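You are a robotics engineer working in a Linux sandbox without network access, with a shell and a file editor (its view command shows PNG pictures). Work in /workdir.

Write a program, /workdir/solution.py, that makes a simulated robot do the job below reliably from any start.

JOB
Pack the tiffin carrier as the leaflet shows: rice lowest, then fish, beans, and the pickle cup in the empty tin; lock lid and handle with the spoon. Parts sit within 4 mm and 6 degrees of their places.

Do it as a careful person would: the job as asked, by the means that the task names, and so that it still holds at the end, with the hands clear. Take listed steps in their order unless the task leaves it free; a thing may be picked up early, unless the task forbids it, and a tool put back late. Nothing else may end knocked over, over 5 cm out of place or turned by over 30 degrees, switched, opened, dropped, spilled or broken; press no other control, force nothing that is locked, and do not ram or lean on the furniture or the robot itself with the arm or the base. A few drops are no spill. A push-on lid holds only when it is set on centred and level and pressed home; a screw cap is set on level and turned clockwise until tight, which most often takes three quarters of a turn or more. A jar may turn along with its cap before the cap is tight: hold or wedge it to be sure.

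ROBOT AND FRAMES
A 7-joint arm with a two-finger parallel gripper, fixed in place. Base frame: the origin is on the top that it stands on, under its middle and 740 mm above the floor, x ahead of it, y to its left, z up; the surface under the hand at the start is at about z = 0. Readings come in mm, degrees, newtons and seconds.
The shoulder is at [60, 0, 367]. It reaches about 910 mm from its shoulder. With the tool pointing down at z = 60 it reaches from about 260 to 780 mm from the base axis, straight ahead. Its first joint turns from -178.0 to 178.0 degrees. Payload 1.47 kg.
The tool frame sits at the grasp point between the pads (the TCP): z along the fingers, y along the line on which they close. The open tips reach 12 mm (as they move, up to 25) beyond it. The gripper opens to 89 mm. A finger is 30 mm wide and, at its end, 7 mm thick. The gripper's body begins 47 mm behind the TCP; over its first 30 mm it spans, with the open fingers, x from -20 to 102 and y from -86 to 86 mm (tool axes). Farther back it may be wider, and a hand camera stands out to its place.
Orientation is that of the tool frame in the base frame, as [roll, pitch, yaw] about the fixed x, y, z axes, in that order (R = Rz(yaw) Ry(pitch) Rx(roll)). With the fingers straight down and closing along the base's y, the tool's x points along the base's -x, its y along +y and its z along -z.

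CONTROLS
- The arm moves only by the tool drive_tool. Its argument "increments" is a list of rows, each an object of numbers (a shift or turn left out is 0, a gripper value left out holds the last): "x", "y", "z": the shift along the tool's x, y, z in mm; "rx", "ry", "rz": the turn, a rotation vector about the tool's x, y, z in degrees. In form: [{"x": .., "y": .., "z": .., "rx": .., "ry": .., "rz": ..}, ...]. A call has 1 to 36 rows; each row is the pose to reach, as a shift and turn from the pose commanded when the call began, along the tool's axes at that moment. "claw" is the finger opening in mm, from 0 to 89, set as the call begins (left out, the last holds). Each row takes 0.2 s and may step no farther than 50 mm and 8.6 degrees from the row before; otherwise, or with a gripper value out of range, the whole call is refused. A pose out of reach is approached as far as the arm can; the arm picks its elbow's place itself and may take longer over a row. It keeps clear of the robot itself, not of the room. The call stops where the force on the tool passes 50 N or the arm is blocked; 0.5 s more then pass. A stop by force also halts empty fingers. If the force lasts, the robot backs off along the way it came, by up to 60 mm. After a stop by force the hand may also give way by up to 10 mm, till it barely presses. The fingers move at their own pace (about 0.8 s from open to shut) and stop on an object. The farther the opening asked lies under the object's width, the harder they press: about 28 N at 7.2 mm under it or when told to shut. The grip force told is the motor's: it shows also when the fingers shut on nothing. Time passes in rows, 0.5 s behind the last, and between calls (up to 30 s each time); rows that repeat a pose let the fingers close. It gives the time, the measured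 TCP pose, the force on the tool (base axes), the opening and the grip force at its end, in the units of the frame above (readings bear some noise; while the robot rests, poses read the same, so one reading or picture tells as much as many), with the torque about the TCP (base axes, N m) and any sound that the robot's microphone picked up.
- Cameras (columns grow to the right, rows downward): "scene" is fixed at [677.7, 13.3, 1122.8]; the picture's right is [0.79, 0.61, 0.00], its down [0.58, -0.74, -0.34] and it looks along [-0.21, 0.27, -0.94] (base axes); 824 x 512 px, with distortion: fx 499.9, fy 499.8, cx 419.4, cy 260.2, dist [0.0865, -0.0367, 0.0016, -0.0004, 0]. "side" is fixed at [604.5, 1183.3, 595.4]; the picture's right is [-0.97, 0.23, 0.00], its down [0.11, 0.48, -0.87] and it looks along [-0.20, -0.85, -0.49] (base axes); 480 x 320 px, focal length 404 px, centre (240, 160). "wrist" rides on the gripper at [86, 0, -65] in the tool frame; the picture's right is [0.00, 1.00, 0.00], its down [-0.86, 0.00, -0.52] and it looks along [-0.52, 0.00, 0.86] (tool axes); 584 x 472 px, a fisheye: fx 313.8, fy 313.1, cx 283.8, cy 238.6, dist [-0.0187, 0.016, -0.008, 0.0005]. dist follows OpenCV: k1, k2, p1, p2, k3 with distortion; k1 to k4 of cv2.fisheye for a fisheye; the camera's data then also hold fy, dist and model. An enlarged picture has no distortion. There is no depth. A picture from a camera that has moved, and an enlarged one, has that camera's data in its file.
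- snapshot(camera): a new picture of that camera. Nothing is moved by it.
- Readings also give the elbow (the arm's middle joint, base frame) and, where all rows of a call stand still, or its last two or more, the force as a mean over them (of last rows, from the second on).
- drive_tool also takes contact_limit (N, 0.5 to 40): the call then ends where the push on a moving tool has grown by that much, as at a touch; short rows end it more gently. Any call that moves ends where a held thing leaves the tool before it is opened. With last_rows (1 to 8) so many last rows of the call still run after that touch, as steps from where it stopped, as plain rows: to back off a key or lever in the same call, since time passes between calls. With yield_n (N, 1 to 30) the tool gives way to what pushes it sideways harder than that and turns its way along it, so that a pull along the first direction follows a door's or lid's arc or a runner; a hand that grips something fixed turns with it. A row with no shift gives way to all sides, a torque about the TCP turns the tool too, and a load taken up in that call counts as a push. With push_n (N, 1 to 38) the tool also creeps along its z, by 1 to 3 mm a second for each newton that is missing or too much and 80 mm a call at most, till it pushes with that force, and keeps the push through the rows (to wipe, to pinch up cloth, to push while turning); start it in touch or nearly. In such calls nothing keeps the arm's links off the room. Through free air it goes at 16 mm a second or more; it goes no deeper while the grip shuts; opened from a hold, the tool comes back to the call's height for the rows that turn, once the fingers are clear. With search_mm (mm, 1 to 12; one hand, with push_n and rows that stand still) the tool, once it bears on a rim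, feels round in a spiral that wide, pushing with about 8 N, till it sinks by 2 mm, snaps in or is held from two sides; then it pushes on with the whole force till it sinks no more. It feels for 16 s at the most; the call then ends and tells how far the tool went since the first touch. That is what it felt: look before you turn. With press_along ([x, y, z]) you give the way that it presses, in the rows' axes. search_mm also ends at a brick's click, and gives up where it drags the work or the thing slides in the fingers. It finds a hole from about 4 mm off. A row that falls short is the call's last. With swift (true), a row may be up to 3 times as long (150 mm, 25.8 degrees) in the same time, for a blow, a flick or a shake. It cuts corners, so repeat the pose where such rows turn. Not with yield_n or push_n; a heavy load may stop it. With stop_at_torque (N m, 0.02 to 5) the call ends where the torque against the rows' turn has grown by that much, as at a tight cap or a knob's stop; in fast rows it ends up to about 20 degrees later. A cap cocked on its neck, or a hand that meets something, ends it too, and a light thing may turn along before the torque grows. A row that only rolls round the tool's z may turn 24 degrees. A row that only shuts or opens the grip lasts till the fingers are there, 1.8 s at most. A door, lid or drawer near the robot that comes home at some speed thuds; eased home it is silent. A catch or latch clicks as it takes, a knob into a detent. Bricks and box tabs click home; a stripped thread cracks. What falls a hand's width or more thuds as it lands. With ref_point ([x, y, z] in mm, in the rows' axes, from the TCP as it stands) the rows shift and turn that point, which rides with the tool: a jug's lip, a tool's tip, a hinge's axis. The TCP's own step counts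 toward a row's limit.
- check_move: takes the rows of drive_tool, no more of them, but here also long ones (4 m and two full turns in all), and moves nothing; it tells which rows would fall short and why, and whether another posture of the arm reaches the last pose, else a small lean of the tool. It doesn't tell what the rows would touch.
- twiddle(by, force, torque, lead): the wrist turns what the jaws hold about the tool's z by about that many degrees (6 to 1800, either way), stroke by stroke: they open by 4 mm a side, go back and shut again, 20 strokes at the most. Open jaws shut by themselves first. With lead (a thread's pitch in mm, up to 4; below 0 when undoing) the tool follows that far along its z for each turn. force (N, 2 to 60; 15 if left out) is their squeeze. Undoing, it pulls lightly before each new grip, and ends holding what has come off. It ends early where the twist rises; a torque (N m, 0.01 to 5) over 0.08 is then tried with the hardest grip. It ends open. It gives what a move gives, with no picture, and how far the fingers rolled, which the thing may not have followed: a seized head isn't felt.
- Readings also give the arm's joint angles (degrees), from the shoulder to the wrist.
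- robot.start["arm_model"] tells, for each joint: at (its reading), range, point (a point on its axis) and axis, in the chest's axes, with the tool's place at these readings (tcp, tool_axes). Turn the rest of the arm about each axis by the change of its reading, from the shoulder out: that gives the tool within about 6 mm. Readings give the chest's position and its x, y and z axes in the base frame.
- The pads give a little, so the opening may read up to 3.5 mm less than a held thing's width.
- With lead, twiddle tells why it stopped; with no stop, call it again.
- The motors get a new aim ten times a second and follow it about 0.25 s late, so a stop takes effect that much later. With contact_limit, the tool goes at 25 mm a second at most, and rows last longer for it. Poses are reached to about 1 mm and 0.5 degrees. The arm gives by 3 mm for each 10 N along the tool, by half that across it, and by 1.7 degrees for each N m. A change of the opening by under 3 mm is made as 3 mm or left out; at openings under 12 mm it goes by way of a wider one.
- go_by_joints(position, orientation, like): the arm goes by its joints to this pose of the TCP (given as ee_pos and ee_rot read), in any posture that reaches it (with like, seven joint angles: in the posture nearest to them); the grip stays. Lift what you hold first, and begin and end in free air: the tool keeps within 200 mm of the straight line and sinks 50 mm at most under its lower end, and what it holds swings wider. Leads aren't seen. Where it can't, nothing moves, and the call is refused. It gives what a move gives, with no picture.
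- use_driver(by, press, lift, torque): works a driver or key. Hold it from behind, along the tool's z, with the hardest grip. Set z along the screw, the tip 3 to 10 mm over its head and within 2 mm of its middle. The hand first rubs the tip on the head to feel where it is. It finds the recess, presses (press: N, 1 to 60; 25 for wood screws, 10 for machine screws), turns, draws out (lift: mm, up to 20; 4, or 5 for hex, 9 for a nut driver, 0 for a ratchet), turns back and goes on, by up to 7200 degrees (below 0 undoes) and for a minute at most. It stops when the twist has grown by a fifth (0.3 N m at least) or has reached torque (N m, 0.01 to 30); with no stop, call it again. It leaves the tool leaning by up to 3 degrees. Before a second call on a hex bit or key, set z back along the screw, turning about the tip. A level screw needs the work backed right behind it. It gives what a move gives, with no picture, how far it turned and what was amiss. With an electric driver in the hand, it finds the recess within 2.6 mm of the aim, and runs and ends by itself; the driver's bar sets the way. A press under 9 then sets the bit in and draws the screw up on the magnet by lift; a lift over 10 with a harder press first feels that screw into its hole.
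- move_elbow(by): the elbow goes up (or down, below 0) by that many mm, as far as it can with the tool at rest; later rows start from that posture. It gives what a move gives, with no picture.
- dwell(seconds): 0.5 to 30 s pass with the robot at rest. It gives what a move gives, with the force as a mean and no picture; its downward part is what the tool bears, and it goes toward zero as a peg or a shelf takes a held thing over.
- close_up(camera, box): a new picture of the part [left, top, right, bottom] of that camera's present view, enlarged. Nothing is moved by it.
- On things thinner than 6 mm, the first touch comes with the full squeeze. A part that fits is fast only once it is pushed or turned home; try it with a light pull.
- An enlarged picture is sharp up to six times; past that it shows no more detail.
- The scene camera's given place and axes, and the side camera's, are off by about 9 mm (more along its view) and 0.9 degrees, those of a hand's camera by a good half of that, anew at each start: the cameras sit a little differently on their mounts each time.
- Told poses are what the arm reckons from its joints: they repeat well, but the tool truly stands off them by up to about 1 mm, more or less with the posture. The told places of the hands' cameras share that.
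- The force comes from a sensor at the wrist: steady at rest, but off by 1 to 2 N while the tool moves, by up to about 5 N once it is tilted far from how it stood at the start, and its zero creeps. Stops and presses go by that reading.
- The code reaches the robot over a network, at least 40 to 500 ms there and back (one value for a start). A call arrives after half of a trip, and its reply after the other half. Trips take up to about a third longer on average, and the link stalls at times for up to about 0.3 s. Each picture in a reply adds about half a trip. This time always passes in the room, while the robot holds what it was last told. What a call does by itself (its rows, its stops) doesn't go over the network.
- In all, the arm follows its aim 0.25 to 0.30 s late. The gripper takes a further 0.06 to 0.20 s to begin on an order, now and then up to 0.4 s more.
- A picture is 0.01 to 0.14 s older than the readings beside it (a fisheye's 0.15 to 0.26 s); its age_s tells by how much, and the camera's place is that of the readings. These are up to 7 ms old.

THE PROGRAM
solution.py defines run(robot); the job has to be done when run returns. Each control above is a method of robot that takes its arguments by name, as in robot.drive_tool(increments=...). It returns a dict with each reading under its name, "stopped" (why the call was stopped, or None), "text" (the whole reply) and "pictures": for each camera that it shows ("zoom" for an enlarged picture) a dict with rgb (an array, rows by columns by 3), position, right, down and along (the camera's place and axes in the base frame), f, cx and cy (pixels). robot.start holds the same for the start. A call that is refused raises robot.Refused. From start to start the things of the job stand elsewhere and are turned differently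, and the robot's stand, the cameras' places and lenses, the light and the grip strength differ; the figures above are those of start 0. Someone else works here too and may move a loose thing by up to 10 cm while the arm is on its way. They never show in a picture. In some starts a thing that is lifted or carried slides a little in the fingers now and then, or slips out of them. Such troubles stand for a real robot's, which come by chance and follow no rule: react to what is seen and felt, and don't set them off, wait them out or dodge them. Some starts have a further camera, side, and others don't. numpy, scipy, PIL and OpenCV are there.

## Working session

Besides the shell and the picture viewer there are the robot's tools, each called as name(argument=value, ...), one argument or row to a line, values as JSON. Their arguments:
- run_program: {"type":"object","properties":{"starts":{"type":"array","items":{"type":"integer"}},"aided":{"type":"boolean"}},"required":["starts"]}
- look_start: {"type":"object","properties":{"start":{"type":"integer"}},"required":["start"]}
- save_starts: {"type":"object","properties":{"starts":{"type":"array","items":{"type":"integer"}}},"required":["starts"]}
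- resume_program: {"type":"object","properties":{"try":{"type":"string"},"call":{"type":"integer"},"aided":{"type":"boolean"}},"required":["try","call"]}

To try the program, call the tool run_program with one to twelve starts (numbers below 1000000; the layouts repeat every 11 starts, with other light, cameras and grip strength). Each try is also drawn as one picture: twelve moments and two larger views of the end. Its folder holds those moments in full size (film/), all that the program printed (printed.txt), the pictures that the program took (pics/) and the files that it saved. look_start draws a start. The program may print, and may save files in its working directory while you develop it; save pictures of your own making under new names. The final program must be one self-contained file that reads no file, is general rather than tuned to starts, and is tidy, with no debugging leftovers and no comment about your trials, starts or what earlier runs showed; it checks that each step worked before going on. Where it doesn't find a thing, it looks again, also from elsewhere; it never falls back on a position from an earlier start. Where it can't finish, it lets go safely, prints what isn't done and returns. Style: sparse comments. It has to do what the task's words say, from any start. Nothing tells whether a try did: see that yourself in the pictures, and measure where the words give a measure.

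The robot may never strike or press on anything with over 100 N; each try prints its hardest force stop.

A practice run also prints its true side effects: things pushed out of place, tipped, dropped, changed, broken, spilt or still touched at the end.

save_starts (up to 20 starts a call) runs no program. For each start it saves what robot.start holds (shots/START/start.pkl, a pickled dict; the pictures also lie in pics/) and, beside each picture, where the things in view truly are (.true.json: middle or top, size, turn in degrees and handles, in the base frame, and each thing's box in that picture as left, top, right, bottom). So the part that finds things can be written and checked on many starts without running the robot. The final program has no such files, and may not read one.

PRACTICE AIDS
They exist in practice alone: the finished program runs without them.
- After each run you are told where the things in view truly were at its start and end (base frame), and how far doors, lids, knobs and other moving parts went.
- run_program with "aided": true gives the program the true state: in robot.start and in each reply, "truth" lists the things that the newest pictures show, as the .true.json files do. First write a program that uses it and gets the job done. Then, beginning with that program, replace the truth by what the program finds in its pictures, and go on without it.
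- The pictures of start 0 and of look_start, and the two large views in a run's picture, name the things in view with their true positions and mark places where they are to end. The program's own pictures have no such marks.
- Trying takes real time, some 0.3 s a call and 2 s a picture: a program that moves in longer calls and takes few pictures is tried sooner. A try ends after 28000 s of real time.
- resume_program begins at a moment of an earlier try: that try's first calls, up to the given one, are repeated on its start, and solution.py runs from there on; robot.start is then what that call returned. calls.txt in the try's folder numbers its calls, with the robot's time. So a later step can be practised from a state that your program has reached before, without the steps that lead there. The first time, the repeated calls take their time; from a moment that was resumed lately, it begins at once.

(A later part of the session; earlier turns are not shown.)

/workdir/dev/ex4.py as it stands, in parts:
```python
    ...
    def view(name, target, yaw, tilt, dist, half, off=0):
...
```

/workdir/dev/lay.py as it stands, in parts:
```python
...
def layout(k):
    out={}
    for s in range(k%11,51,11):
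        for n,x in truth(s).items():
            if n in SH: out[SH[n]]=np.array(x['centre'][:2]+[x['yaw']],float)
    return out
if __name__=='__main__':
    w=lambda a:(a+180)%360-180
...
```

```bash
mkdir -p /workdir/src && cd /workdir && cat > src/a_geom.py <<'E'
"""Packs the tiffin carrier: rice, fish, beans, empty tin, pickle cup, lid, handle, spoon.

Lengths are in mm and angles in degrees. Poses are 4x4 matrices. A thing's own frame has
its origin under its middle and its x axis along its ears, uprights or length.
"""
from collections import namedtuple
from functools import cached_property
from itertools import product

import cv2
import numpy as np
from numpy.linalg import inv, norm
from scipy.optimize import least_squares
from scipy.spatial.transform import Rotation

RANDOM = np.random.default_rng(0)


class Trouble(Exception):
    """A step did not work and has to be begun again."""


# ------------------------------------------------------------------ poses and solids

def pose(x=0.0, y=0.0, z=0.0, yaw=0.0, pitch=0.0, roll=0.0):
    T = np.eye(4)
    T[:3, :3] = Rotation.from_euler('ZYX', [yaw, pitch, roll], degrees=True).as_matrix()
    T[:3, 3] = x, y, z
    return T


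def twist(v):
    T = pose(*v[:3])
    T[:3, :3] = Rotation.from_rotvec(v[3:], degrees=True).as_matrix()
    return T


def untwist(T):
    return np.r_[T[:3, 3], Rotation.from_matrix(T[:3, :3]).as_rotvec(degrees=True)]


def apart(A, B):
    """Distance and angle between two poses."""
    v = untwist(inv(A) @ B)
    return norm(v[:3]), norm(v[3:])


def apply(T, points):
    return np.asarray(points, float) @ np.swapaxes(T[..., :3, :3], -1, -2) + T[..., None, :3, 3]


def heading(T):
    return np.degrees(np.arctan2(T[1, 0], T[0, 0]))


def wrap(angle, period=360):
    return (angle + period / 2) % period - period / 2


Solid = namedtuple('Solid', 'at half corner')


def box(x, y, z, corner=0.0, at=np.eye(4)):
    spans = np.array([x, y, z], float)
    return Solid(at @ pose(*spans.mean(1)), np.ptp(spans, axis=1) / 2, corner)


def drum(r, z, at=np.eye(4)):
    return box((-r, r), (-r, r), z, r, at)


def moved(solids, T):
    return [s._replace(at=T @ s.at) for s in solids]


def gap(solid, points):
    """Signed distance of points from an upright box with rounded corners."""
    q = np.abs((points - solid.at[:3, 3]) @ solid.at[:3, :3]) - solid.half

    def join(a, b):
        return np.hypot(np.maximum(a, 0), np.maximum(b, 0)) + np.minimum(np.maximum(a, b), 0)
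    return join(join(q[..., 0] + solid.corner, q[..., 1] + solid.corner) - solid.corner, q[..., 2])

E
cat > src/b_shapes.py <<'E'

# ------------------------------------------------------------------ the things

def circle(r, z, n=72, ry=None, x=0.0):
    a = np.linspace(0, 2 * np.pi, n + 1)
    return np.c_[x + r * np.cos(a), (ry or r) * np.sin(a), np.full(n + 1, z)]


def level(corners, z):
    return np.c_[corners, np.full(len(corners), z)]


def outline(path, bright=1, offset=0.0, step=2.0):
    """Edge samples (point, tangent, offset, bright); the surface lies left of the path."""
    path, rows = np.asarray(path, float), []
    for a, b in zip(path, path[1:]):
        n = max(1, round(norm(b - a) / step))
        rows += [[*(a + (b - a) * (i + 0.5) / n), *(b - a) / norm(b - a), offset, bright] for i in range(n)]
    return np.array(rows)


def wire(path, radius, bright=1):
    return np.vstack([outline(path, bright, radius, 4), outline(path[::-1], bright, radius, 4)])


def shifted(edges, T):
    return np.c_[apply(T, edges[:, :3]), edges[:, 3:6] @ T[:3, :3].T, edges[:, 6:]]


def both_ends(*edges):
    edges = np.vstack(edges)
    return np.vstack([edges, shifted(edges, pose(yaw=180))])


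def ears(z, start=(50, 50), outer=(61.5, 13.2), inner=(59, 10.5)):
    def bow(x0, x, y):
        return level([(x0, -y), (x, -y), (x, y), (x0, y)], z)
    return both_ends(outline(bow(start[0], *outer), step=1.5), outline(bow(start[1], *inner)[::-1], step=1.5))


def uprights():
    edges = [outline(level([(53.5, -3), (56.5, -3), (56.5, 3), (53.5, 3), (53.5, -3)], 212), step=1)]
    for x, s in product((53.5, 56.5), (-1, 1)):
        edges.append(outline([(x, 9 * s, 10), (x, 9 * s, 170)], 0, step=8))
        edges.append(outline([(x, 9 * s, 170), (x, 9 * s, 201.5), (x, 3 * s, 212)], 0))
        edges.append(outline([(x, 0, 191), (x, 6 * s, 191), (x, 6 * s, 197.5), (x, 0, 197.5)], 0))
    return both_ends(*edges)


def band(r0, r1):
    return np.vstack([circle(r, 0, 48)[1:, :2] for r in np.linspace(r0, r1, 5)])


def field(x, y, mirror=False):
    points = np.array(list(product(np.linspace(*x, 25), np.linspace(*y, 5))))
    return np.vstack([points, -points]) if mirror else points


def tin(*patches):
    return Shape(np.vstack([wire(circle(49, 43.8), 1.3), ears(39)]),
                 [drum(50, (0, 44)), box((-61, 61), (-13, 13), (30, 38))],
                 [*patches, ('table', 45, band(54, 62))])


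def sheet(z):
    return -95 + 148 * z / 265


# edges: for exact fits; solids: for clearance and hiding; patches: colours for the rough search.
Shape = namedtuple('Shape', 'edges solids patches')
SPOON_SIDE = [(50, 4.5), (-86, 4.5), (-94, 1.75)]
SHAPES = {
    'frame': Shape(np.vstack([outline(circle(60, 4), step=5), uprights()]),
                   [drum(60, (0, 3)), *(box((x - 1.5, x + 1.5), (-9, 9), (0, 204)) for x in (-55, 55))],
                   [('pale', 4, band(5, 45)), ('pale', 4, band(52, 57)), ('table', 4, band(64, 72))]),
    'rice': tin(('pale', 45, band(5, 44)), ('busy', 35, band(3, 25))),
    'fish': tin(('red', 45, band(5, 42))),
    'beans': tin(('green', 45, band(5, 42))),
    'empty': tin(('pale', 45, band(28, 46)), ('plain', 35, band(2, 20))),
    'cup': Shape(wire(circle(23.2, 29, 48), 1.1), [drum(24, (0, 29))],
                 [('red', 30, band(2, 17)), ('table', 30, band(28, 36))]),
    'lid': Shape(np.vstack([outline(circle(50, 9.5), step=4), ears(10.5)]),
                 [drum(50, (0, 9)), box((-61, 61), (-13, 13), (4, 9.5)), drum(9, (9, 25))],
                 [('pale', 10, band(18, 46)), ('dark', 22, band(1, 5)), ('table', 10, band(54, 62))]),
    'handle': Shape(ears(12, (0, 0), (61, 13.1), (58.7, 10.5)),
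                    [box((-61, 61), (-13, 13), (0, 11)), box((-33, 33), (-8.5, 8.5), (43.5, 60.5))],
                    [('dark', 55, field((-28, 28), (-3, 3))), ('table', 12, field((-55, 55), (26, 34), True)),
                     ('busy', 12, field((45, 60), (-12, 12), True)), ('table', 12, field((68, 76), (-12, 12), True))]),
    'spoon': Shape(np.vstack([outline(circle(22, 8, 48, 15, 72)),
                              outline(level(SPOON_SIDE + [(x, -y) for x, y in SPOON_SIDE[::-1]], 7.5))]),
                   [box((-94, 50), (-4.5, 4.5), (5, 7)), box((50, 94), (-15, 15), (0, 7), 15)],
                   [('pale', 8, field((58, 86), (-7, 7))), ('pale', 8, field((-88, 48), (-1.5, 1.5))),
                    ('unpale', 8, field((-45, 45), (10, 16), True)), ('table', 8, field((-90, 90), (26, 32), True))]),
    'leaflet': Shape(None, [box((-215, 215), (-8, 8), (0, 308), at=pose(y=-95, roll=-29.2)),
                            box((-215, 215), (-40, 4), (0, 268), at=pose(y=97, roll=9.4))],
                     [*((colour, z, field((-200, 200), (sheet(z) - 3, sheet(z) + 3)))
                        for colour, z in (('pale', 10), ('print', 70), ('print', 150), ('pale', 255))),
                      ('table', 0, field((-200, 200), (-115, -105))),
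                      *(('unpale', 60, field((s * 220, s * 235), (sheet(60) - 25, sheet(60) + 25))) for s in (-1, 1))]),
}

E
cat > src/c_view.py <<'E'

# ------------------------------------------------------------------ pictures

def soft(x, width):
    return 0.5 + 0.5 * np.tanh(x / width)


def blur(image, sigma):
    return cv2.GaussianBlur(image, (0, 0), sigma)


def sample(image, uv, outside=0.0):
    uv = np.clip(uv, -9, 9999).astype(np.float32)
    return cv2.remap(image, uv[..., 0], uv[..., 1], cv2.INTER_LINEAR, borderValue=outside)


class View:
    """A picture with its camera, and the solids that stand in the way of it."""

    def __init__(self, picture, correction=np.eye(4), blockers=()):
        self.picture, self.blockers = picture, list(blockers)
        self.told = pose(*picture['position'])
        self.told[:3, :3] = Rotation.from_matrix(np.c_[picture['right'], picture['down'], picture['along']]).as_matrix()
        self.camera = self.told @ correction
        self.size = np.array(picture['rgb'].shape[1::-1])

    def project(self, points, camera=None):
        p, camera = self.picture, self.camera if camera is None else camera
        X = (points - camera[:3, 3]) @ camera[:3, :3]
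        xy = X[..., :2] / np.maximum(X[..., 2:], 1e-3)
        r, k = np.maximum(norm(xy, axis=-1, keepdims=True), 1e-9), p.get('dist')
        if k is not None and p.get('model') == 'fisheye':
            a = np.arctan(r)
            xy = xy / r * a * np.polyval([*k[3::-1], 1], a * a)
        elif k is not None:
            xy = xy * np.polyval([k[1], k[0], 1], np.minimum(r, 1.3) ** 2)
        return xy * [p['f'], p.get('fy', p['f'])] + [p['cx'], p['cy']]

    def sees(self, points, solids=()):
        uv = self.project(points)
        ray = self.camera[:3, 3] - points
        length = norm(ray, axis=1, keepdims=True)
        trail = points[:, None] + (ray / length)[:, None] * np.geomspace(1.5, length, 48, axis=1)
        clear = ((uv > 4) & (uv < self.size - 5)).all(1)
        for solid in [*solids, *self.blockers]:
            clear &= gap(solid, trail).min(1) > -0.7
        return clear

    @cached_property
    def log(self):
        return np.log(blur(self.picture['rgb'].astype(np.float32), 0.8) + 8)

    @cached_property
    def colours(self):
        """How well each pixel matches each colour; the table sets white balance and exposure."""
        red, light, blue = np.moveaxis(self.log, 2, 0)
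        green, warm = light - (red + blue) / 2, (red - blue) / 2
        table = (green > 0.14) & (np.abs(warm) < 0.2)
        if table.any():
            warm, light = warm - np.median(warm[table]), light - np.median(light[table])
        detail = blur(np.abs(light - blur(light, 2)), 2)
        noise = np.median(detail[table]) if table.any() else 0.0
        grey = soft(0.12 - green, 0.04) * soft(0.26 - warm, 0.06)
        maps = dict(table=soft(green - 0.11, 0.04) * soft(0.14 - warm, 0.05),
                    pale=grey * soft(light + 0.3, 0.12),
                    dark=soft(0.16 - green, 0.06) * soft(0.3 - warm, 0.08) * soft(-0.3 - light, 0.15),
                    red=soft(warm - 0.5, 0.12) * soft(0.25 - green, 0.1),
                    green=soft(green - 0.18, 0.08) * soft(warm - 0.13, 0.05),
                    busy=soft(detail - noise - 0.012, 0.012))
        maps.update(unpale=1 - maps['pale'], plain=1 - maps['busy'],
                    print=maps['pale'] * np.minimum(1, 2.5 * blur(maps['busy'], 8)))
        return {name: image.astype(np.float32) for name, image in maps.items()}

    def search(self, patches, yaws, z0=0.0, cell=4):
        """The few best places for a pattern of colour patches, as (score, pose)."""
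        x, y = np.meshgrid(np.arange(-250, 1000, cell), np.arange(-900, 1000, cell))
        plans = [sample(self.colours[colour], self.project(np.dstack([x, y, np.full(x.shape, z0 + z)])), 0.4)
                 for colour, z, _ in patches]
        best, turn = np.zeros(x.shape, np.float32), np.zeros(x.shape)
        for yaw in yaws:
            score = 1.0
            for plan, (_, _, points) in zip(plans, patches):
                cells = np.rint(points @ pose(yaw=yaw)[:2, :2].T / cell).astype(int)
                n = np.abs(cells).max()
                kernel = np.zeros((2 * n + 1, 2 * n + 1), np.float32)
                np.add.at(kernel, (cells[:, 1] + n, cells[:, 0] + n), 1 / len(cells))
                score = score * cv2.filter2D(plan, -1, kernel)
            turn[score > best] = yaw
            best = np.maximum(best, score)
        found = []
        for _ in range(4):
            i = np.unravel_index(best.argmax(), best.shape)
            found.append((float(best[i]), pose(x[i], y[i], z0, turn[i])))
            best[np.hypot(x - x[i], y - y[i]) < 60] = 0
        return found

E
cat > dev/build.py <<'E'
import glob,sys
s='\n'.join(open(f).read().rstrip('\n')+'\n' for f in sorted(glob.glob('/workdir/src/*.py')))
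s=s.replace('\n\n# -----','\n\n\n# -----').replace('\n\n\n\n','\n\n\n').replace('\n\n\n\n','\n\n\n')
open('/workdir/dev/sol.py','w').write(s)
if len(sys.argv)>1:
    if sys.argv[1]!='final': s+='\n\n'+open(sys.argv[1]).read()
    open('/workdir/solution.py','w').write(s)
E
cat > dev/t_coarse.py <<'E'
import sys,pickle,time; sys.path.insert(0,'/workdir/dev')
from sol import *; from lay import layout
np.set_printoptions(precision=2,suppress=True,linewidth=170)
names=sys.argv[1].split(',') if len(sys.argv)>1 else list(SHAPES)
cam=sys.argv[2] if len(sys.argv)>2 else 'scene'
res={n:[] for n in names}; t0=time.time()
for s in range(51):
    d=pickle.load(open(f'/workdir/shots/{s}/start.pkl','rb')); L=layout(s); v=View(d['pictures'][cam])
    for n in names:
        yaws={'handle':range(0,180,8),'spoon':range(0,360,4),'leaflet':range(0,360,4)}.get(n,[0])
        f=v.search(SHAPES[n].patches,yaws,15 if n=='spoon' else 0,8 if n=='leaflet' else 4)
        e=[norm(T[:2,3]-L[n][:2]) for _,T in f]
        good=[(sc,x,wrap(heading(T)-L[n][2],180 if n=='handle' else 360)) for (sc,T),x in zip(f,e) if x<50]; bad=[(sc,T) for (sc,T),x in zip(f,e) if x>=50]
        who=min(L,key=lambda k:norm(L[k][:2]-bad[0][1][:2,3])); who=who if norm(L[who][:2]-bad[0][1][:2,3])<50 else '-'
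        res[n].append((s,*(good[0] if good else (0,0,0)),bad[0][0],who))
print(time.time()-t0)
for n in names:
    a=np.array([r[1:5] for r in res[n]]); print(n,'true',np.percentile(a[:,0],[0,10,25,50,100]),'false',np.percentile(a[:,3],[50,90,100]),'err',a[:,1].max().round(),'yaw',np.abs(a[:,2]).max() if n in('handle','spoon','leaflet') else '')
    print('    lost:',[(r[0],round(r[1],2),round(r[4],2),r[5]) for r in res[n] if r[1]<r[4]*1.2])
E
python3 dev/build.py && python3 dev/t_coarse.py
```

```text
218.14053583145142
frame true [0.37 0.54 0.74 0.81 0.9 ] false [0.46 0.51 0.57] err 35.0 yaw 
    lost: [(0, 0.51, 0.44, 'empty'), (9, 0.54, 0.46, 'empty'), (30, 0.37, 0.45, 'rice'), (36, 0.39, 0.36, '-'), (41, 0.41, 0.46, 'rice')]
rice true [0.   0.68 0.74 0.78 0.87] false [0.5  0.59 0.63] err 36.0 yaw 
    lost: [(15, 0.55, 0.51, 'lid'), (26, 0, 0.55, 'lid')]
fish true [0.45 0.64 0.68 0.72 0.83] false [0.38 0.4  0.42] err 34.0 yaw 
    lost: []
beans true [0.   0.31 0.51 0.79 0.9 ] false [0.22 0.27 0.28] err 40.0 yaw 
    lost: [(9, 0, 0.27, '-'), (24, 0, 0.25, '-'), (31, 0, 0.22, '-'), (36, 0, 0.22, '-'), (38, 0, 0.23, '-')]
empty true [0.   0.51 0.58 0.64 0.73] false [0.42 0.49 0.77] err 35.0 yaw 
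    lost: [(13, 0.51, 0.45, 'frame'), (15, 0.33, 0.41, 'frame'), (17, 0.67, 0.77, '-'), (21, 0.36, 0.42, 'frame'), (22, 0.5, 0.42, 'frame'), (24, 0.58, 0.49, 'frame'), (25, 0.52, 0.46, 'frame'), (42, 0, 0.36, 'frame'), (50, 0.37, 0.42, 'frame')]
cup true [0.   0.71 0.85 0.9  0.95] false [0.32 0.36 0.42] err 36.0 yaw 
    lost: [(13, 0, 0.33, 'fish'), (14, 0, 0.33, 'fish'), (18, 0, 0.32, 'fish'), (26, 0, 0.32, '-')]
lid true [0.   0.58 0.76 0.8  0.86] false [0.27 0.33 0.35] err 35.0 yaw 
    lost: [(0, 0.31, 0.34, 'empty'), (29, 0, 0.34, '-')]
handle true [0.5  0.8  0.84 0.88 0.95] false [0.44 0.5  0.71] err 38.0 yaw 10.0
    lost: []
spoon true [0.29 0.8  0.87 0.91 0.95] false [0.36 0.54 0.6 ] err 43.0 yaw 178.0
    lost: [(15, 0.29, 0.27, '-')]
leaflet true [0.   0.13 0.21 0.59 0.93] false [0.25 0.41 0.52] err 47.0 yaw 75.0
    lost: [(19, 0.11, 0.27, '-'), (21, 0.13, 0.21, '-'), (22, 0.16, 0.16, '-'), (23, 0.24, 0.33, '-'), (28, 0, 0.24, '-'), (30, 0.19, 0.21, '-'), (31, 0.22, 0.48, '-'), (39, 0, 0.24, '-'), (42, 0.29, 0.26, '-'), (45, 0, 0.36, '-'), (47, 0.13, 0.14, '-')]
```

```bash
cd /workdir && cat > src/d_fit.py <<'E'

# ------------------------------------------------------------------ exact fits to edges

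Fit = namedtuple('Fit', 'pose support points pixels normals')
FLAT = np.array([1, 1, 0, 0, 0, 1.0])


def trace(view, edges):
    """Pixel, outward normal and pixels per mm of edge samples given in the base frame."""
    uv = view.project(edges[:, :3])
    along = view.project(edges[:, :3] + 0.1 * edges[:, 3:6]) - uv
    normal = along[:, ::-1] * [-1, 1] / (norm(along, axis=1, keepdims=True) + 1e-9)
    scale = view.picture['f'] / ((edges[:, :3] - view.camera[:3, 3]) @ view.camera[:3, 2])
    return uv + normal * (scale * edges[:, 6])[:, None], normal, scale


def crossings(view, uv, normal, bright, span):
    """Strength and exact place of the edges met along each normal, for steps from -span to span."""
    steps = np.arange(-span - 2, span + 3)
    line = uv[:, None] + steps[:, None] * normal[:, None]
    side = (normal[:, ::-1] * [1, -1])[:, None]
    log = np.mean([sample(view.log, line + k * side, (4, 4, 4)) for k in (-3, -1.5, 0, 1.5, 3)], 0)
    metal = 2 * log.min(2) - 1.2 * log.max(2)
    change = norm(log[:, :-2] - log[:, 2:], axis=2) / np.sqrt(3)
    rise = np.where(bright[:, None] > 0, np.maximum(metal[:, :-2] - metal[:, 2:], 0.25 * change), change)
    a, b, c = rise[:, :-2], rise[:, 1:-1], rise[:, 2:]
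    peak = (b > a) & (b >= c)
    return peak * b ** 2 / (b ** 2 + 0.05 ** 2), steps[2:-2] + peak * (c - a) / (4 * b - 2 * a - 2 * c + 1e-9)


def fit(view, edges, solids, guess, spread, pivot=None):
    """Moves a model from its guessed pose onto the picture's edges.

    spread: how far it may be off along and about the axes of pivot (its own, if none).
    """
    pivot, spread = guess if pivot is None else pivot, np.array(spread, float)
    edges = edges[view.sees(apply(guess, edges[:, :3]), moved(solids, guess))]
    if len(edges) < 25:
        return Fit(guess, 0.0, None, None, None)
    rows, state = np.arange(len(edges)), np.zeros(6)

    def placed(s):
        return pivot @ twist(s * spread) @ inv(pivot) @ guess

    for width in (1, 0.6, 0.35, 0.2, 0.1, 0, 0, 0, 0):
        uv, normal, scale = trace(view, shifted(edges, placed(state)))
        slope = np.stack([((trace(view, shifted(edges, placed(state + 0.01 * e)))[0] - uv) * normal).sum(1) * 100
                          for e in np.eye(6)], 1)
        play = width * np.median(norm(slope, axis=1))
        slack = max(0.3 * play, 0.3 * np.median(scale), 1.0)
        span = int(3 * (play + slack)) + 2
        strength, place = crossings(view, uv, normal, edges[:, 7], span)
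        if width:
            near = np.zeros_like(strength)
            for k in range(-int(2 * slack), int(2 * slack) + 1):
                near = np.maximum(near, np.roll(strength, k, 1) * np.exp(-0.5 * (k / slack) ** 2))
            tries = RANDOM.normal(size=(2500, 6)) * width * (spread > 0)
            tries[0] = 0
            score = near[rows, np.clip(np.rint(tries @ slope.T).astype(int) + span, 0, 2 * span)].mean(1)
            state = state + tries[np.argmax(score - 0.002 * ((state + tries) ** 2).sum(1))]
        else:
            weight = strength * np.exp(-0.5 * (place / slack) ** 2)
            pick = weight.argmax(1)
            weight, miss = weight[rows, pick], place[rows, pick]
            weighted = slope.T * weight / (8 * slack ** 2)
            state = state + np.linalg.solve(weighted @ slope + np.eye(6), weighted @ miss - state)
    good = weight > 0.3
    found = view.project(apply(placed(state), edges[:, :3])) * 0 + uv + normal * miss[:, None]
    return Fit(placed(state), weight.mean(), edges[good], found[good], normal[good])


def fit_any_turn(view, edges, solids, guess):
    """As fit, for a round thing whose turn is not known."""
    centred = fit(view, edges, solids, guess, [8, 8, 0, 0, 0, 0]).pose

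    def support(T):
        model = shifted(edges, T)
        model = model[view.sees(model[:, :3], moved(solids, T))]
        if len(model) < 25:
            return 0.0
        uv, normal, scale = trace(view, model)
        span = int(np.median(scale)) + 1
        strength, place = crossings(view, uv, normal, model[:, 7], span)
        return (strength * np.exp(-(place / span) ** 2)).max(1).mean()
    turns = sorted((centred @ pose(yaw=yaw) for yaw in range(0, 180, 3)), key=support)
    return max((fit(view, edges, solids, T, 2 * FLAT) for T in turns[-3:]), key=lambda f: f.support)

E
cat > dev/tv.py <<'E'
import sys,pickle,time; sys.path.insert(0,'/workdir/dev')
from sol import *; from lay import layout,SH
np.set_printoptions(precision=2,suppress=True,linewidth=170)
def load(f,he=None):
    d=pickle.load(open(f,'rb')); v=View(d['pic']); T=pose(*d['p']); T[:3,:3]=d['R']; v.tool=T; v.d=d
    if he is not None:
        Rt=d['R']; v.camera=v.told.copy(); v.camera[:3,3]+=Rt@he[:3]; v.camera[:3,:3]=Rt@Rotation.from_rotvec(he[3:6],degrees=True).as_matrix()@Rt.T@v.told[:3,:3]
    return v
def overlay(v,edges,solids,f,k=1.5,txt=''):
    im=cv2.resize(v.picture['rgb'][:,:,::-1],None,fx=k,fy=k,interpolation=cv2.INTER_CUBIC)
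    e=shifted(edges,f.pose); e=e[v.sees(e[:,:3],moved(solids,f.pose))]
    if len(e):
        uv,n,s=trace(v,e)
        for p in uv: cv2.circle(im,tuple(np.round(((p+.5)*k-.5)*16).astype(int)),10,(0,0,255),-1,cv2.LINE_AA,4)
    if f.points is not None and len(f.points):
        for p in trace(v,shifted(f.points,f.pose))[0]: cv2.circle(im,tuple(np.round(((p+.5)*k-.5)*16).astype(int)),10,(255,255,0),-1,cv2.LINE_AA,4)
    cv2.putText(im,txt+' %.2f'%f.support,(4,18),0,.6,(0,255,255),2)
    return im
def tile(ims,cols,f):
    h=max(i.shape[0] for i in ims); w=max(i.shape[1] for i in ims)
    ims=[cv2.copyMakeBorder(i,0,h-i.shape[0],0,w-i.shape[1],0) for i in ims]
    while len(ims)%cols: ims.append(ims[0]*0)
    cv2.imwrite(f,np.vstack([np.hstack(ims[i:i+cols]) for i in range(0,len(ims),cols)]))
def show(T): return np.r_[T[:3,3],Rotation.from_matrix(T[:3,:3]).as_euler('ZYX',degrees=True)]
E
cat > dev/t_fit.py <<'E'
from tv import *
he=np.load('/workdir/dev/he5.npy'); L=layout(3); ims=[]
items=[('005','rice%d'%i,'rice') for i in range(7)]+[('005','emp0','empty'),('005','fish1','fish'),('005','cup0','cup'),('005','cup1','cup'),('005','lid0','lid'),('005','lid1','lid'),('005','lid2','lid')]+[('005','fr%d'%i,'frame') for i in range(3,7)]+[('007','han%d'%i,'handle') for i in range(4)]+[('005','spoon%d'%i,'spoon') for i in range(6)]
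rng=np.random.default_rng(1)
for r,f,n in items:
    v=load(f'/workdir/runs/{r}_start3/{f}.pkl',he); S=SHAPES[n]; out=[]; t=time.time()
    for k in range(4):
        g=pose(*(L[n][:2]+rng.normal(size=2)*4),15*(n=='spoon'),L[n][2]+rng.normal()*4)
        F=fit(v,S.edges,S.solids,g,[6,6,0,0,0,5]) if n in('handle','spoon','cup') else fit_any_turn(v,S.edges,S.solids,g@pose(yaw=rng.uniform(0,180)))
        out.append([*(F.pose[:2,3]-L[n][:2]),wrap(heading(F.pose)-L[n][2],180)*(n!='cup'),F.support])
    out=np.array(out); F6=fit(v,S.edges,S.solids,F.pose,[2,2,2,2,2,2])
    print(f.ljust(7),np.median(out,0),'ptp',np.ptp(out,axis=0),'6dof',untwist(inv(F.pose)@F6.pose),'%.2f'%F6.support,'t %.2f'%((time.time()-t)/4))
    if f in sys.argv[1:]: ims.append(overlay(v,S.edges,S.solids,F,1.1,f))
if ims: tile(ims,3,'/tmp/m.png')
E
python3 dev/build.py && cd dev && python3 t_fit.py rice1 fr4 fr5 han0 spoon0 cup0
```

```text
rice0   [ 0.98 -0.58  0.38  0.55] ptp [0.03 0.1  0.04 0.01] 6dof [ 0.21  0.53 -1.61  0.74  0.25 -0.01] 0.70 t 0.34
rice1   [ 0.91 -0.84  0.37  0.53] ptp [0.03 0.16 0.04 0.  ] 6dof [ 0.26  0.64 -1.62  0.86  0.49  0.02] 0.70 t 0.33
rice2   [ 1.08 -0.97  0.38  0.52] ptp [0.03 0.03 0.04 0.  ] 6dof [ 0.43  0.17 -2.05 -0.08  0.62  0.27] 0.71 t 0.34
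rice3   [ 1.46 -0.39  0.34  0.53] ptp [0.   0.02 0.02 0.  ] 6dof [-0.3   1.15 -1.33  0.34 -1.06  0.09] 0.65 t 0.34
rice4   [ 1.66 -1.02  1.14  0.59] ptp [0.04 0.01 0.11 0.  ] 6dof [ 0.54 -0.07 -0.79 -0.01 -0.83 -0.06] 0.69 t 0.33
rice5   [-0.51 -3.35  1.44  0.58] ptp [1.93 0.33 2.02 0.01] 6dof [ 2.53 -1.03 -0.54 -0.05  0.24 -0.98] 0.65 t 0.27
rice6   [ 0.89 -0.45 -0.7   0.5 ] ptp [0.08 0.12 6.54 0.01] 6dof [-0.02  1.74 -1.24  1.06 -0.02 -2.27] 0.57 t 0.29
emp0    [0.71 0.93 0.22 0.75] ptp [0.   0.   0.01 0.  ] 6dof [-0.41 -0.24 -0.32 -0.33  0.66 -0.05] 0.79 t 0.34
fish1   [0.39 0.78 0.27 0.52] ptp [0.05 0.04 0.02 0.01] 6dof [-0.1   1.02 -0.98 -0.57  0.33  0.76] 0.62 t 0.30
cup0    [0.86 0.17 0.   0.77] ptp [0.02 0.03 0.   0.01] 6dof [ 0.14  0.19 -1.87 -0.11  0.04  0.  ] 0.92 t 0.04
cup1    [ 0.77 -0.89  0.    0.68] ptp [0.02 0.06 0.   0.01] 6dof [ 0.08 -0.13  0.16  0.3   0.9   0.  ] 0.71 t 0.03
lid0    [ 0.45 -1.44  0.05  0.74] ptp [0.01 0.01 0.03 0.  ] 6dof [-0.   -0.14  0.13 -1.33 -0.04  0.  ] 0.78 t 0.25
lid1    [-0.6  -0.67  0.54  0.59] ptp [0.45 0.01 1.32 0.02] 6dof [ 0.04  0.18 -0.01  0.22  0.21 -0.56] 0.60 t 0.23
lid2    [ 0.01 -0.29  0.12  0.52] ptp [0.1  0.19 0.13 0.  ] 6dof [ 0.57  0.66 -0.11  0.57 -0.31 -0.44] 0.61 t 0.23
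fr3     [0.17 0.32 0.09 0.53] ptp [23.78  3.73 89.76  0.48] 6dof [-0.28 -0.35  0.55  1.31  0.07  0.17] 0.70 t 0.35
fr4     [ 0.27 -0.34 -0.1   0.61] ptp [0.03 0.03 0.01 0.  ] 6dof [-0.33  0.12 -0.64  0.05  0.14 -0.01] 0.65 t 0.56
fr5     [ 0.16 -0.37 -0.09  0.62] ptp [29.29 15.97 37.09  0.48] 6dof [-0.27  0.12 -0.7   0.05  0.07  0.03] 0.65 t 0.55
fr6     [ 0.22 -0.42 -0.03  0.76] ptp [0.06 0.08 0.27 0.  ] 6dof [ 0.    0.12  0.17  0.16  0.16 -0.34] 0.78 t 0.31
han0    [-0.4   0.81 -0.38  0.63] ptp [0.14 0.01 0.07 0.03] 6dof [ 0.04 -0.1   0.69 -0.19 -1.08  0.03] 0.63 t 0.07
han1    [ 0.24  0.78 -0.02  0.63] ptp [0.08 0.02 0.02 0.01] 6dof [-0.   -0.25 -0.17 -0.75 -0.12  0.05] 0.64 t 0.06
han2    [-0.01  1.21 -0.44  0.71] ptp [0.02 0.01 0.05 0.01] 6dof [-0.06  0.25 -0.17  0.03  0.01  0.01] 0.71 t 0.07
han3    [ 0.63  0.12 -0.36  0.63] ptp [0.   0.01 0.02 0.01] 6dof [-0.04 -0.19 -0.16 -0.18 -0.21  0.19] 0.64 t 0.07
spoon0  [-0.06 -0.24  0.46  0.86] ptp [0.06 0.05 0.01 0.  ] 6dof [-1.03 -0.01  0.27 -0.04 -1.56 -0.  ] 0.90 t 0.04
spoon1  [0.27 0.16 0.51 0.86] ptp [0.03 0.03 0.   0.  ] 6dof [-1.04 -0.02  0.16 -0.07 -1.65 -0.01] 0.89 t 0.04
spoon2  [-2.27 -2.17  0.35  0.72] ptp [0.12 0.09 0.01 0.  ] 6dof [-0.08  0.07 -0.05  0.59 -0.05  0.  ] 0.72 t 0.04
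spoon3  [-0.11 -1.79  0.4   0.8 ] ptp [0.06 0.07 0.01 0.  ] 6dof [ 0.09 -0.08  0.18  1.3   0.17  0.24] 0.86 t 0.04
spoon4  [0.13 0.07 0.37 0.76] ptp [0.09 0.06 0.09 0.03] 6dof [-0.24 -0.29  0.57 -0.57 -0.88 -0.36] 0.85 t 0.03
spoon5  [0.17 0.26 0.4  0.93] ptp [0.05 0.07 0.05 0.02] 6dof [-0.13  0.13 -0.39 -0.51 -0.45 -0.14] 0.97 t 0.03
```

View /tmp/m.png

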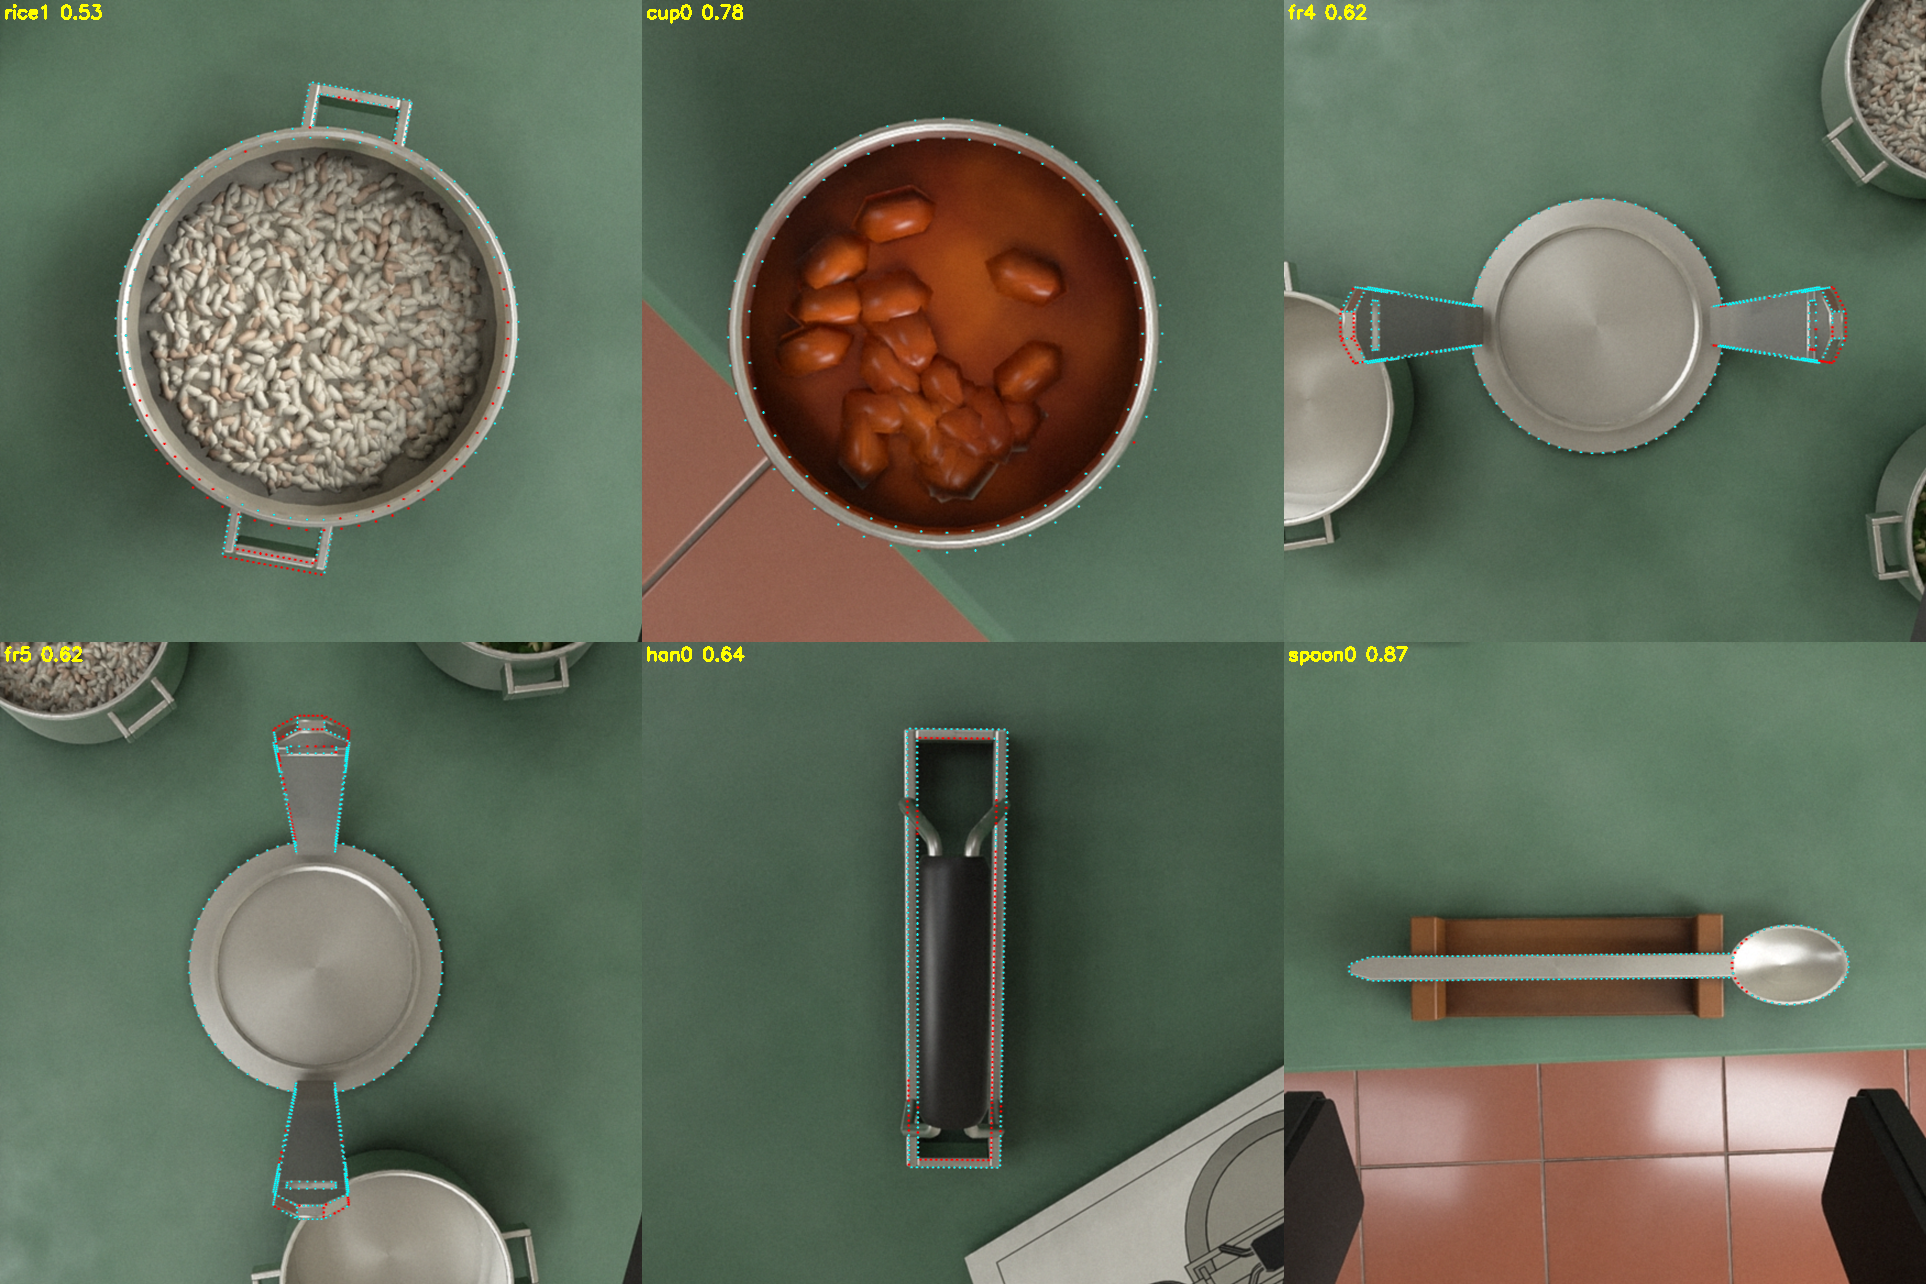

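```bash
cd /workdir && python3 - <<'E'
s=open('src/d_fit.py').read()
s=s.replace("Fit = namedtuple('Fit', 'pose support points pixels normals')","Fit = namedtuple('Fit', 'pose support edges pixels')")
s=s.replace("return Fit(guess, 0.0, None, None, None)","return Fit(guess, 0.0, edges[:0], np.zeros((0, 2)))")
s=s.replace("""    found = view.project(apply(placed(state), edges[:, :3])) * 0 + uv + normal * miss[:, None]
    return Fit(placed(state), weight.mean(), edges[good], found[good], normal[good])""","""    return Fit(placed(state), weight.mean(), edges[good], (uv + normal * miss[:, None])[good])""")
s=s.replace("""    centred = fit(view, edges, solids, guess, [8, 8, 0, 0, 0, 0]).pose
""","""    on_circles = np.abs((edges[:, :2] * edges[:, 3:5]).sum(1)) + np.abs(edges[:, 5]) < 1e-6
    centred = fit(view, edges[on_circles], solids, guess, [8, 8, 0, 0, 0, 0]).pose
""")
open('src/d_fit.py','w').write(s)
s=open('dev/tv.py').read()
s=s.replace("if f.points is not None and len(f.points):","if len(f.edges):").replace("f.points","f.edges")
open('dev/tv.py','w').write(s)
E
cat > dev/bundle.py <<'E'
from tv import *
def fields(name):
    def F(e):
        x,y,z=e[:,:3].T; t=e[:,3:6]; r=np.hypot(x,y); N=len(e); out={}
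        def add(k,m,dx=0,dy=0,dz=0,do=0):
            a=np.zeros((N,8)); a[:,0]=dx; a[:,1]=dy; a[:,2]=dz; a[:,6]=do; out[k]=a*m[:,None]
        sx,sy=np.sign(x),np.sign(y); ccw=(x*t[:,1]-y*t[:,0])>0; ax=np.abs(t[:,0])>.99; ay=np.abs(t[:,1])>.99
        if name in('rice','cup'):
            rim=e[:,6]>0; add('rim r',rim,x/r,y/r); add('rim z',rim,dz=1); add('bead',rim,do=1); ear=~rim
        if name=='lid': rim=z<z.max()-.2; add('r',rim,x/r,y/r); add('z',rim,dz=1); ear=~rim
        if name=='handle': ear=z>0
        if name in('rice','lid','handle'):
            add('ear z',ear,dz=1); add('outer x',ear&ay&ccw,sx); add('inner x',ear&ay&~ccw,sx); add('outer y',ear&ax&ccw,dy=sy); add('inner y',ear&ax&~ccw,dy=sy)
        if name=='frame':
            b=z<5; add('r',b,x/r,y/r); add('z',b,dz=1); up=~b; o=np.abs(x)>55
            add('outer x',up&o&~ax,sx); add('inner x',up&~o&~ax,sx); v=np.abs(t[:,2])>.99
            add('half width',v&(np.abs(y)>8),dy=sy); add('window y',v&(np.abs(y)<8),dy=sy); add('sill',up&ay&(z<193),dz=1); add('lintel',up&ay&(z>193)&(z<200),dz=1)
            top=z>z.max()-.01; add('top z',top,dz=1); add('top y',top&ax,dy=sy); sl=up&~v&~ax&~ay; add('slope y',sl,dy=sy)
        if name=='spoon':
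            b=z>z.min()+.01; add('bowl x',b,1); add('bowl a',b,(x-72)/22); add('bowl b',b,dy=y/15); add('bowl z',b,dz=1); add('z',~b,dz=1); add('half',~b&ax,dy=sy); add('tip x',~b&~ax,1); add('taper y',~b&~ax&~ay,dy=sy)
        return out
    return F
def bundle(name,obs,rounds=3):
    # obs: (view, guess pose, object id)
    S=SHAPES[name]; E0=S.edges; D=fields(name)(E0); keys=list(D); D=np.array([D[k] for k in keys]); p=np.zeros(len(keys))
    ids=sorted({o[2] for o in obs}); T={o[2]:o[1] for o in obs}
    for it in range(rounds):
        E=E0+np.tensordot(p,D,1); M=[]
        for v,g,i in obs:
            f=fit(v,np.c_[E,np.arange(len(E))],S.solids,T[i],[1.5,1.5,1,.3,.3,1]); M.append((v,i,f.edges[:,8].astype(int),f.pixels,f.support))
        def res(x):
            E=E0+np.tensordot(x[:len(p)],D,1); o=x[len(p):len(p)+3*len(ids)].reshape(-1,3); c=x[len(p)+3*len(ids):].reshape(-1,6); r=[]
            for (v,i,k,px,_),cc in zip(M,c):
                q=o[ids.index(i)]; uv,n,s=trace(v,shifted(E[k],T[i]@pose(q[0],q[1],0,q[2])@twist(cc))); r.append(((px-uv)*n).sum(1)/s/.3)
            return np.concatenate(r+[x[:len(p)]/2,(c/[.5,.5,.3,.1,.1,.2]).ravel()*3])
        x=least_squares(res,np.r_[p,np.zeros(3*len(ids)+6*len(M))],loss='soft_l1',max_nfev=8); p=x.x[:len(p)]
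        for i,q in zip(ids,x.x[len(p):len(p)+3*len(ids)].reshape(-1,3)): T[i]=T[i]@pose(q[0],q[1],0,q[2])
    print(name,{k:round(float(a),2) for k,a in zip(keys,p)},'rms %.2f'%(x.fun.std()*.3),np.array([m[4] for m in M]))
if __name__=='__main__':
    he=np.load('/workdir/dev/he5.npy'); L=layout(3)
    def O(r,fs,n): return [(load(f'/workdir/runs/{r}_start3/{f}.pkl',he),pose(*L[n][:2],15*(n=='spoon'),L[n][2]),n) for f in fs]
    bundle('rice',O('005',['rice%d'%i for i in range(7)],'rice')+O('005',['emp0'],'empty')+O('005',['fish1'],'fish'))
    bundle('cup',O('005',['cup0','cup1'],'cup')); bundle('lid',O('005',['lid0','lid1','lid2'],'lid'))
    bundle('frame',O('005',['fr%d'%i for i in range(1,7)],'frame')); bundle('handle',O('007',['han%d'%i for i in range(4)],'handle'))
    bundle('spoon',O('005',['spoon%d'%i for i in range(6)],'spoon'))
E
python3 dev/build.py && cd dev && time python3 bundle.py
```

```text
rice {'rim r': -0.35, 'rim z': 0.12, 'bead': 0.1, 'ear z': -0.7, 'outer x': -0.38, 'inner x': -0.8, 'outer y': 0.18, 'inner y': -0.02} rms 0.18 [0.84 0.85 0.84 0.77 0.82 0.72 0.71 0.81 0.79]
cup {'rim r': -0.3, 'rim z': 0.01, 'bead': -0.03} rms 0.16 [0.9  0.65]
lid {'r': 0.12, 'z': 0.5, 'ear z': -0.13, 'outer x': -0.02, 'inner x': -0.57, 'outer y': 0.17, 'inner y': 0.05} rms 0.20 [0.91 0.73 0.7 ]
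frame {'r': -0.13, 'z': 1.0, 'outer x': -0.42, 'inner x': -0.19, 'half width': -0.0, 'window y': 0.01, 'sill': -0.63, 'lintel': -0.26, 'top z': -0.68, 'top y': 0.06, 'slope y': -0.53} rms 0.20 [0.63 0.81 0.8  0.69 0.69 0.78]
handle {'ear z': -0.45, 'outer x': 0.05, 'inner x': -0.56, 'outer y': -0.04, 'inner y': 0.3} rms 0.12 [0.81 0.85 0.76 0.73]
spoon {'bowl x': 0.44, 'bowl a': 0.64, 'bowl b': 0.15, 'bowl z': -0.81, 'z': -0.79, 'half': 0.15, 'tip x': 0.88, 'taper y': 0.13} rms 0.18 [0.95 0.95 0.7  0.88 0.85 0.78]
real	0m9.168s
user	0m17.720s
sys	0m0.284s
```

```bash
cd /workdir && python3 - <<'E'
s=open('src/b_shapes.py').read()
s=s.replace("def ears(z, start=(50, 50), outer=(61.5, 13.2), inner=(59, 10.5)):","def ears(z, start=(49.5, 50), outer=(61.2, 13.4), inner=(58.2, 10.5)):")
s=s.replace("[(53.5, -3), (56.5, -3), (56.5, 3), (53.5, 3), (53.5, -3)], 212)","[(53.3, -3), (56.1, -3), (56.1, 3), (53.3, 3), (53.3, -3)], 211.3)")
s=s.replace("product((53.5, 56.5), (-1, 1))","product((53.3, 56.1), (-1, 1))")
s=s.replace("(x, 9 * s, 201.5), (x, 3 * s, 212)]","(x, 9 * s, 201), (x, 3 * s, 211.3)]")
s=s.replace("[(x, 0, 191), (x, 6 * s, 191), (x, 6 * s, 197.5), (x, 0, 197.5)]","[(x, 0, 190.4), (x, 6 * s, 190.4), (x, 6 * s, 197.2), (x, 0, 197.2)]")
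s=s.replace("wire(circle(49, 43.8), 1.3), ears(39)","wire(circle(48.65, 43.9), 1.4), ears(38.3)").replace("(30, 38))]","(30, 37.5))]")
s=s.replace("outline(circle(60, 4), step=5)","outline(circle(59.9, 4.8), step=5)").replace("(x - 1.5, x + 1.5), (-9, 9), (0, 204)) for x in (-55, 55)","(x - 1.4, x + 1.4), (-9, 9), (0, 204)) for x in (-54.7, 54.7)")
s=s.replace("wire(circle(23.2, 29, 48), 1.1)","wire(circle(22.9, 29, 48), 1.1)")
s=s.replace("outline(circle(50, 9.5), step=4), ears(10.5)","outline(circle(50.1, 10), step=4), ears(10.3)")
s=s.replace("ears(12, (0, 0), (61, 13.1), (58.7, 10.5))","ears(11.6, (0, 0), (61, 13.1), (58.2, 10.8))")
s=s.replace("SPOON_SIDE = [(50, 4.5), (-86, 4.5), (-94, 1.75)]","SPOON_SIDE = [(49, 4.6), (-85.5, 4.6), (-93.2, 1.9)]").replace("circle(22, 8, 48, 15, 72)","circle(22.6, 8, 48, 15.1, 72.4)")
open('src/b_shapes.py','w').write(s)
E
python3 dev/build.py; cat > dev/t_plate.py <<'E'
from tv import *
he=np.load('/workdir/dev/he5.npy')
def line(im,v,P,k,c=(0,0,255)):
    P=np.array(P,float); Q=np.vstack([np.linspace(a,b,20) for a,b in zip(P,P[1:])]); uv=(v.project(Q)+.5)*k-.5
    cv2.polylines(im,[np.round(np.clip(uv,-3000,3000)*16).astype(np.int32)],False,c,1,cv2.LINE_AA,4)
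ims=[]
for f in ['005_start3/lid1','005_start3/lid2','004_start3/lid','006_start10/t3_5','006_start10/l_1','008_start4/s_4']:
    v=load(f'/workdir/runs/{f}.pkl',he if 'start3' in f else None); k=1.1
    im=cv2.resize((255*(v.picture['rgb'][:,:,::-1]/255.)**.6).astype(np.uint8),None,fx=k,fy=k)
    for z,c in((50,(255,0,0)),(100,(0,0,255))): line(im,v,level([(-140,-130),(140,-130),(140,230),(-140,230),(-140,-130)],z),k,c)
    ims.append(im)
tile(ims,3,'/tmp/m.png')
E
cd dev; python3 t_plate.py
```

```text
(no output)
```

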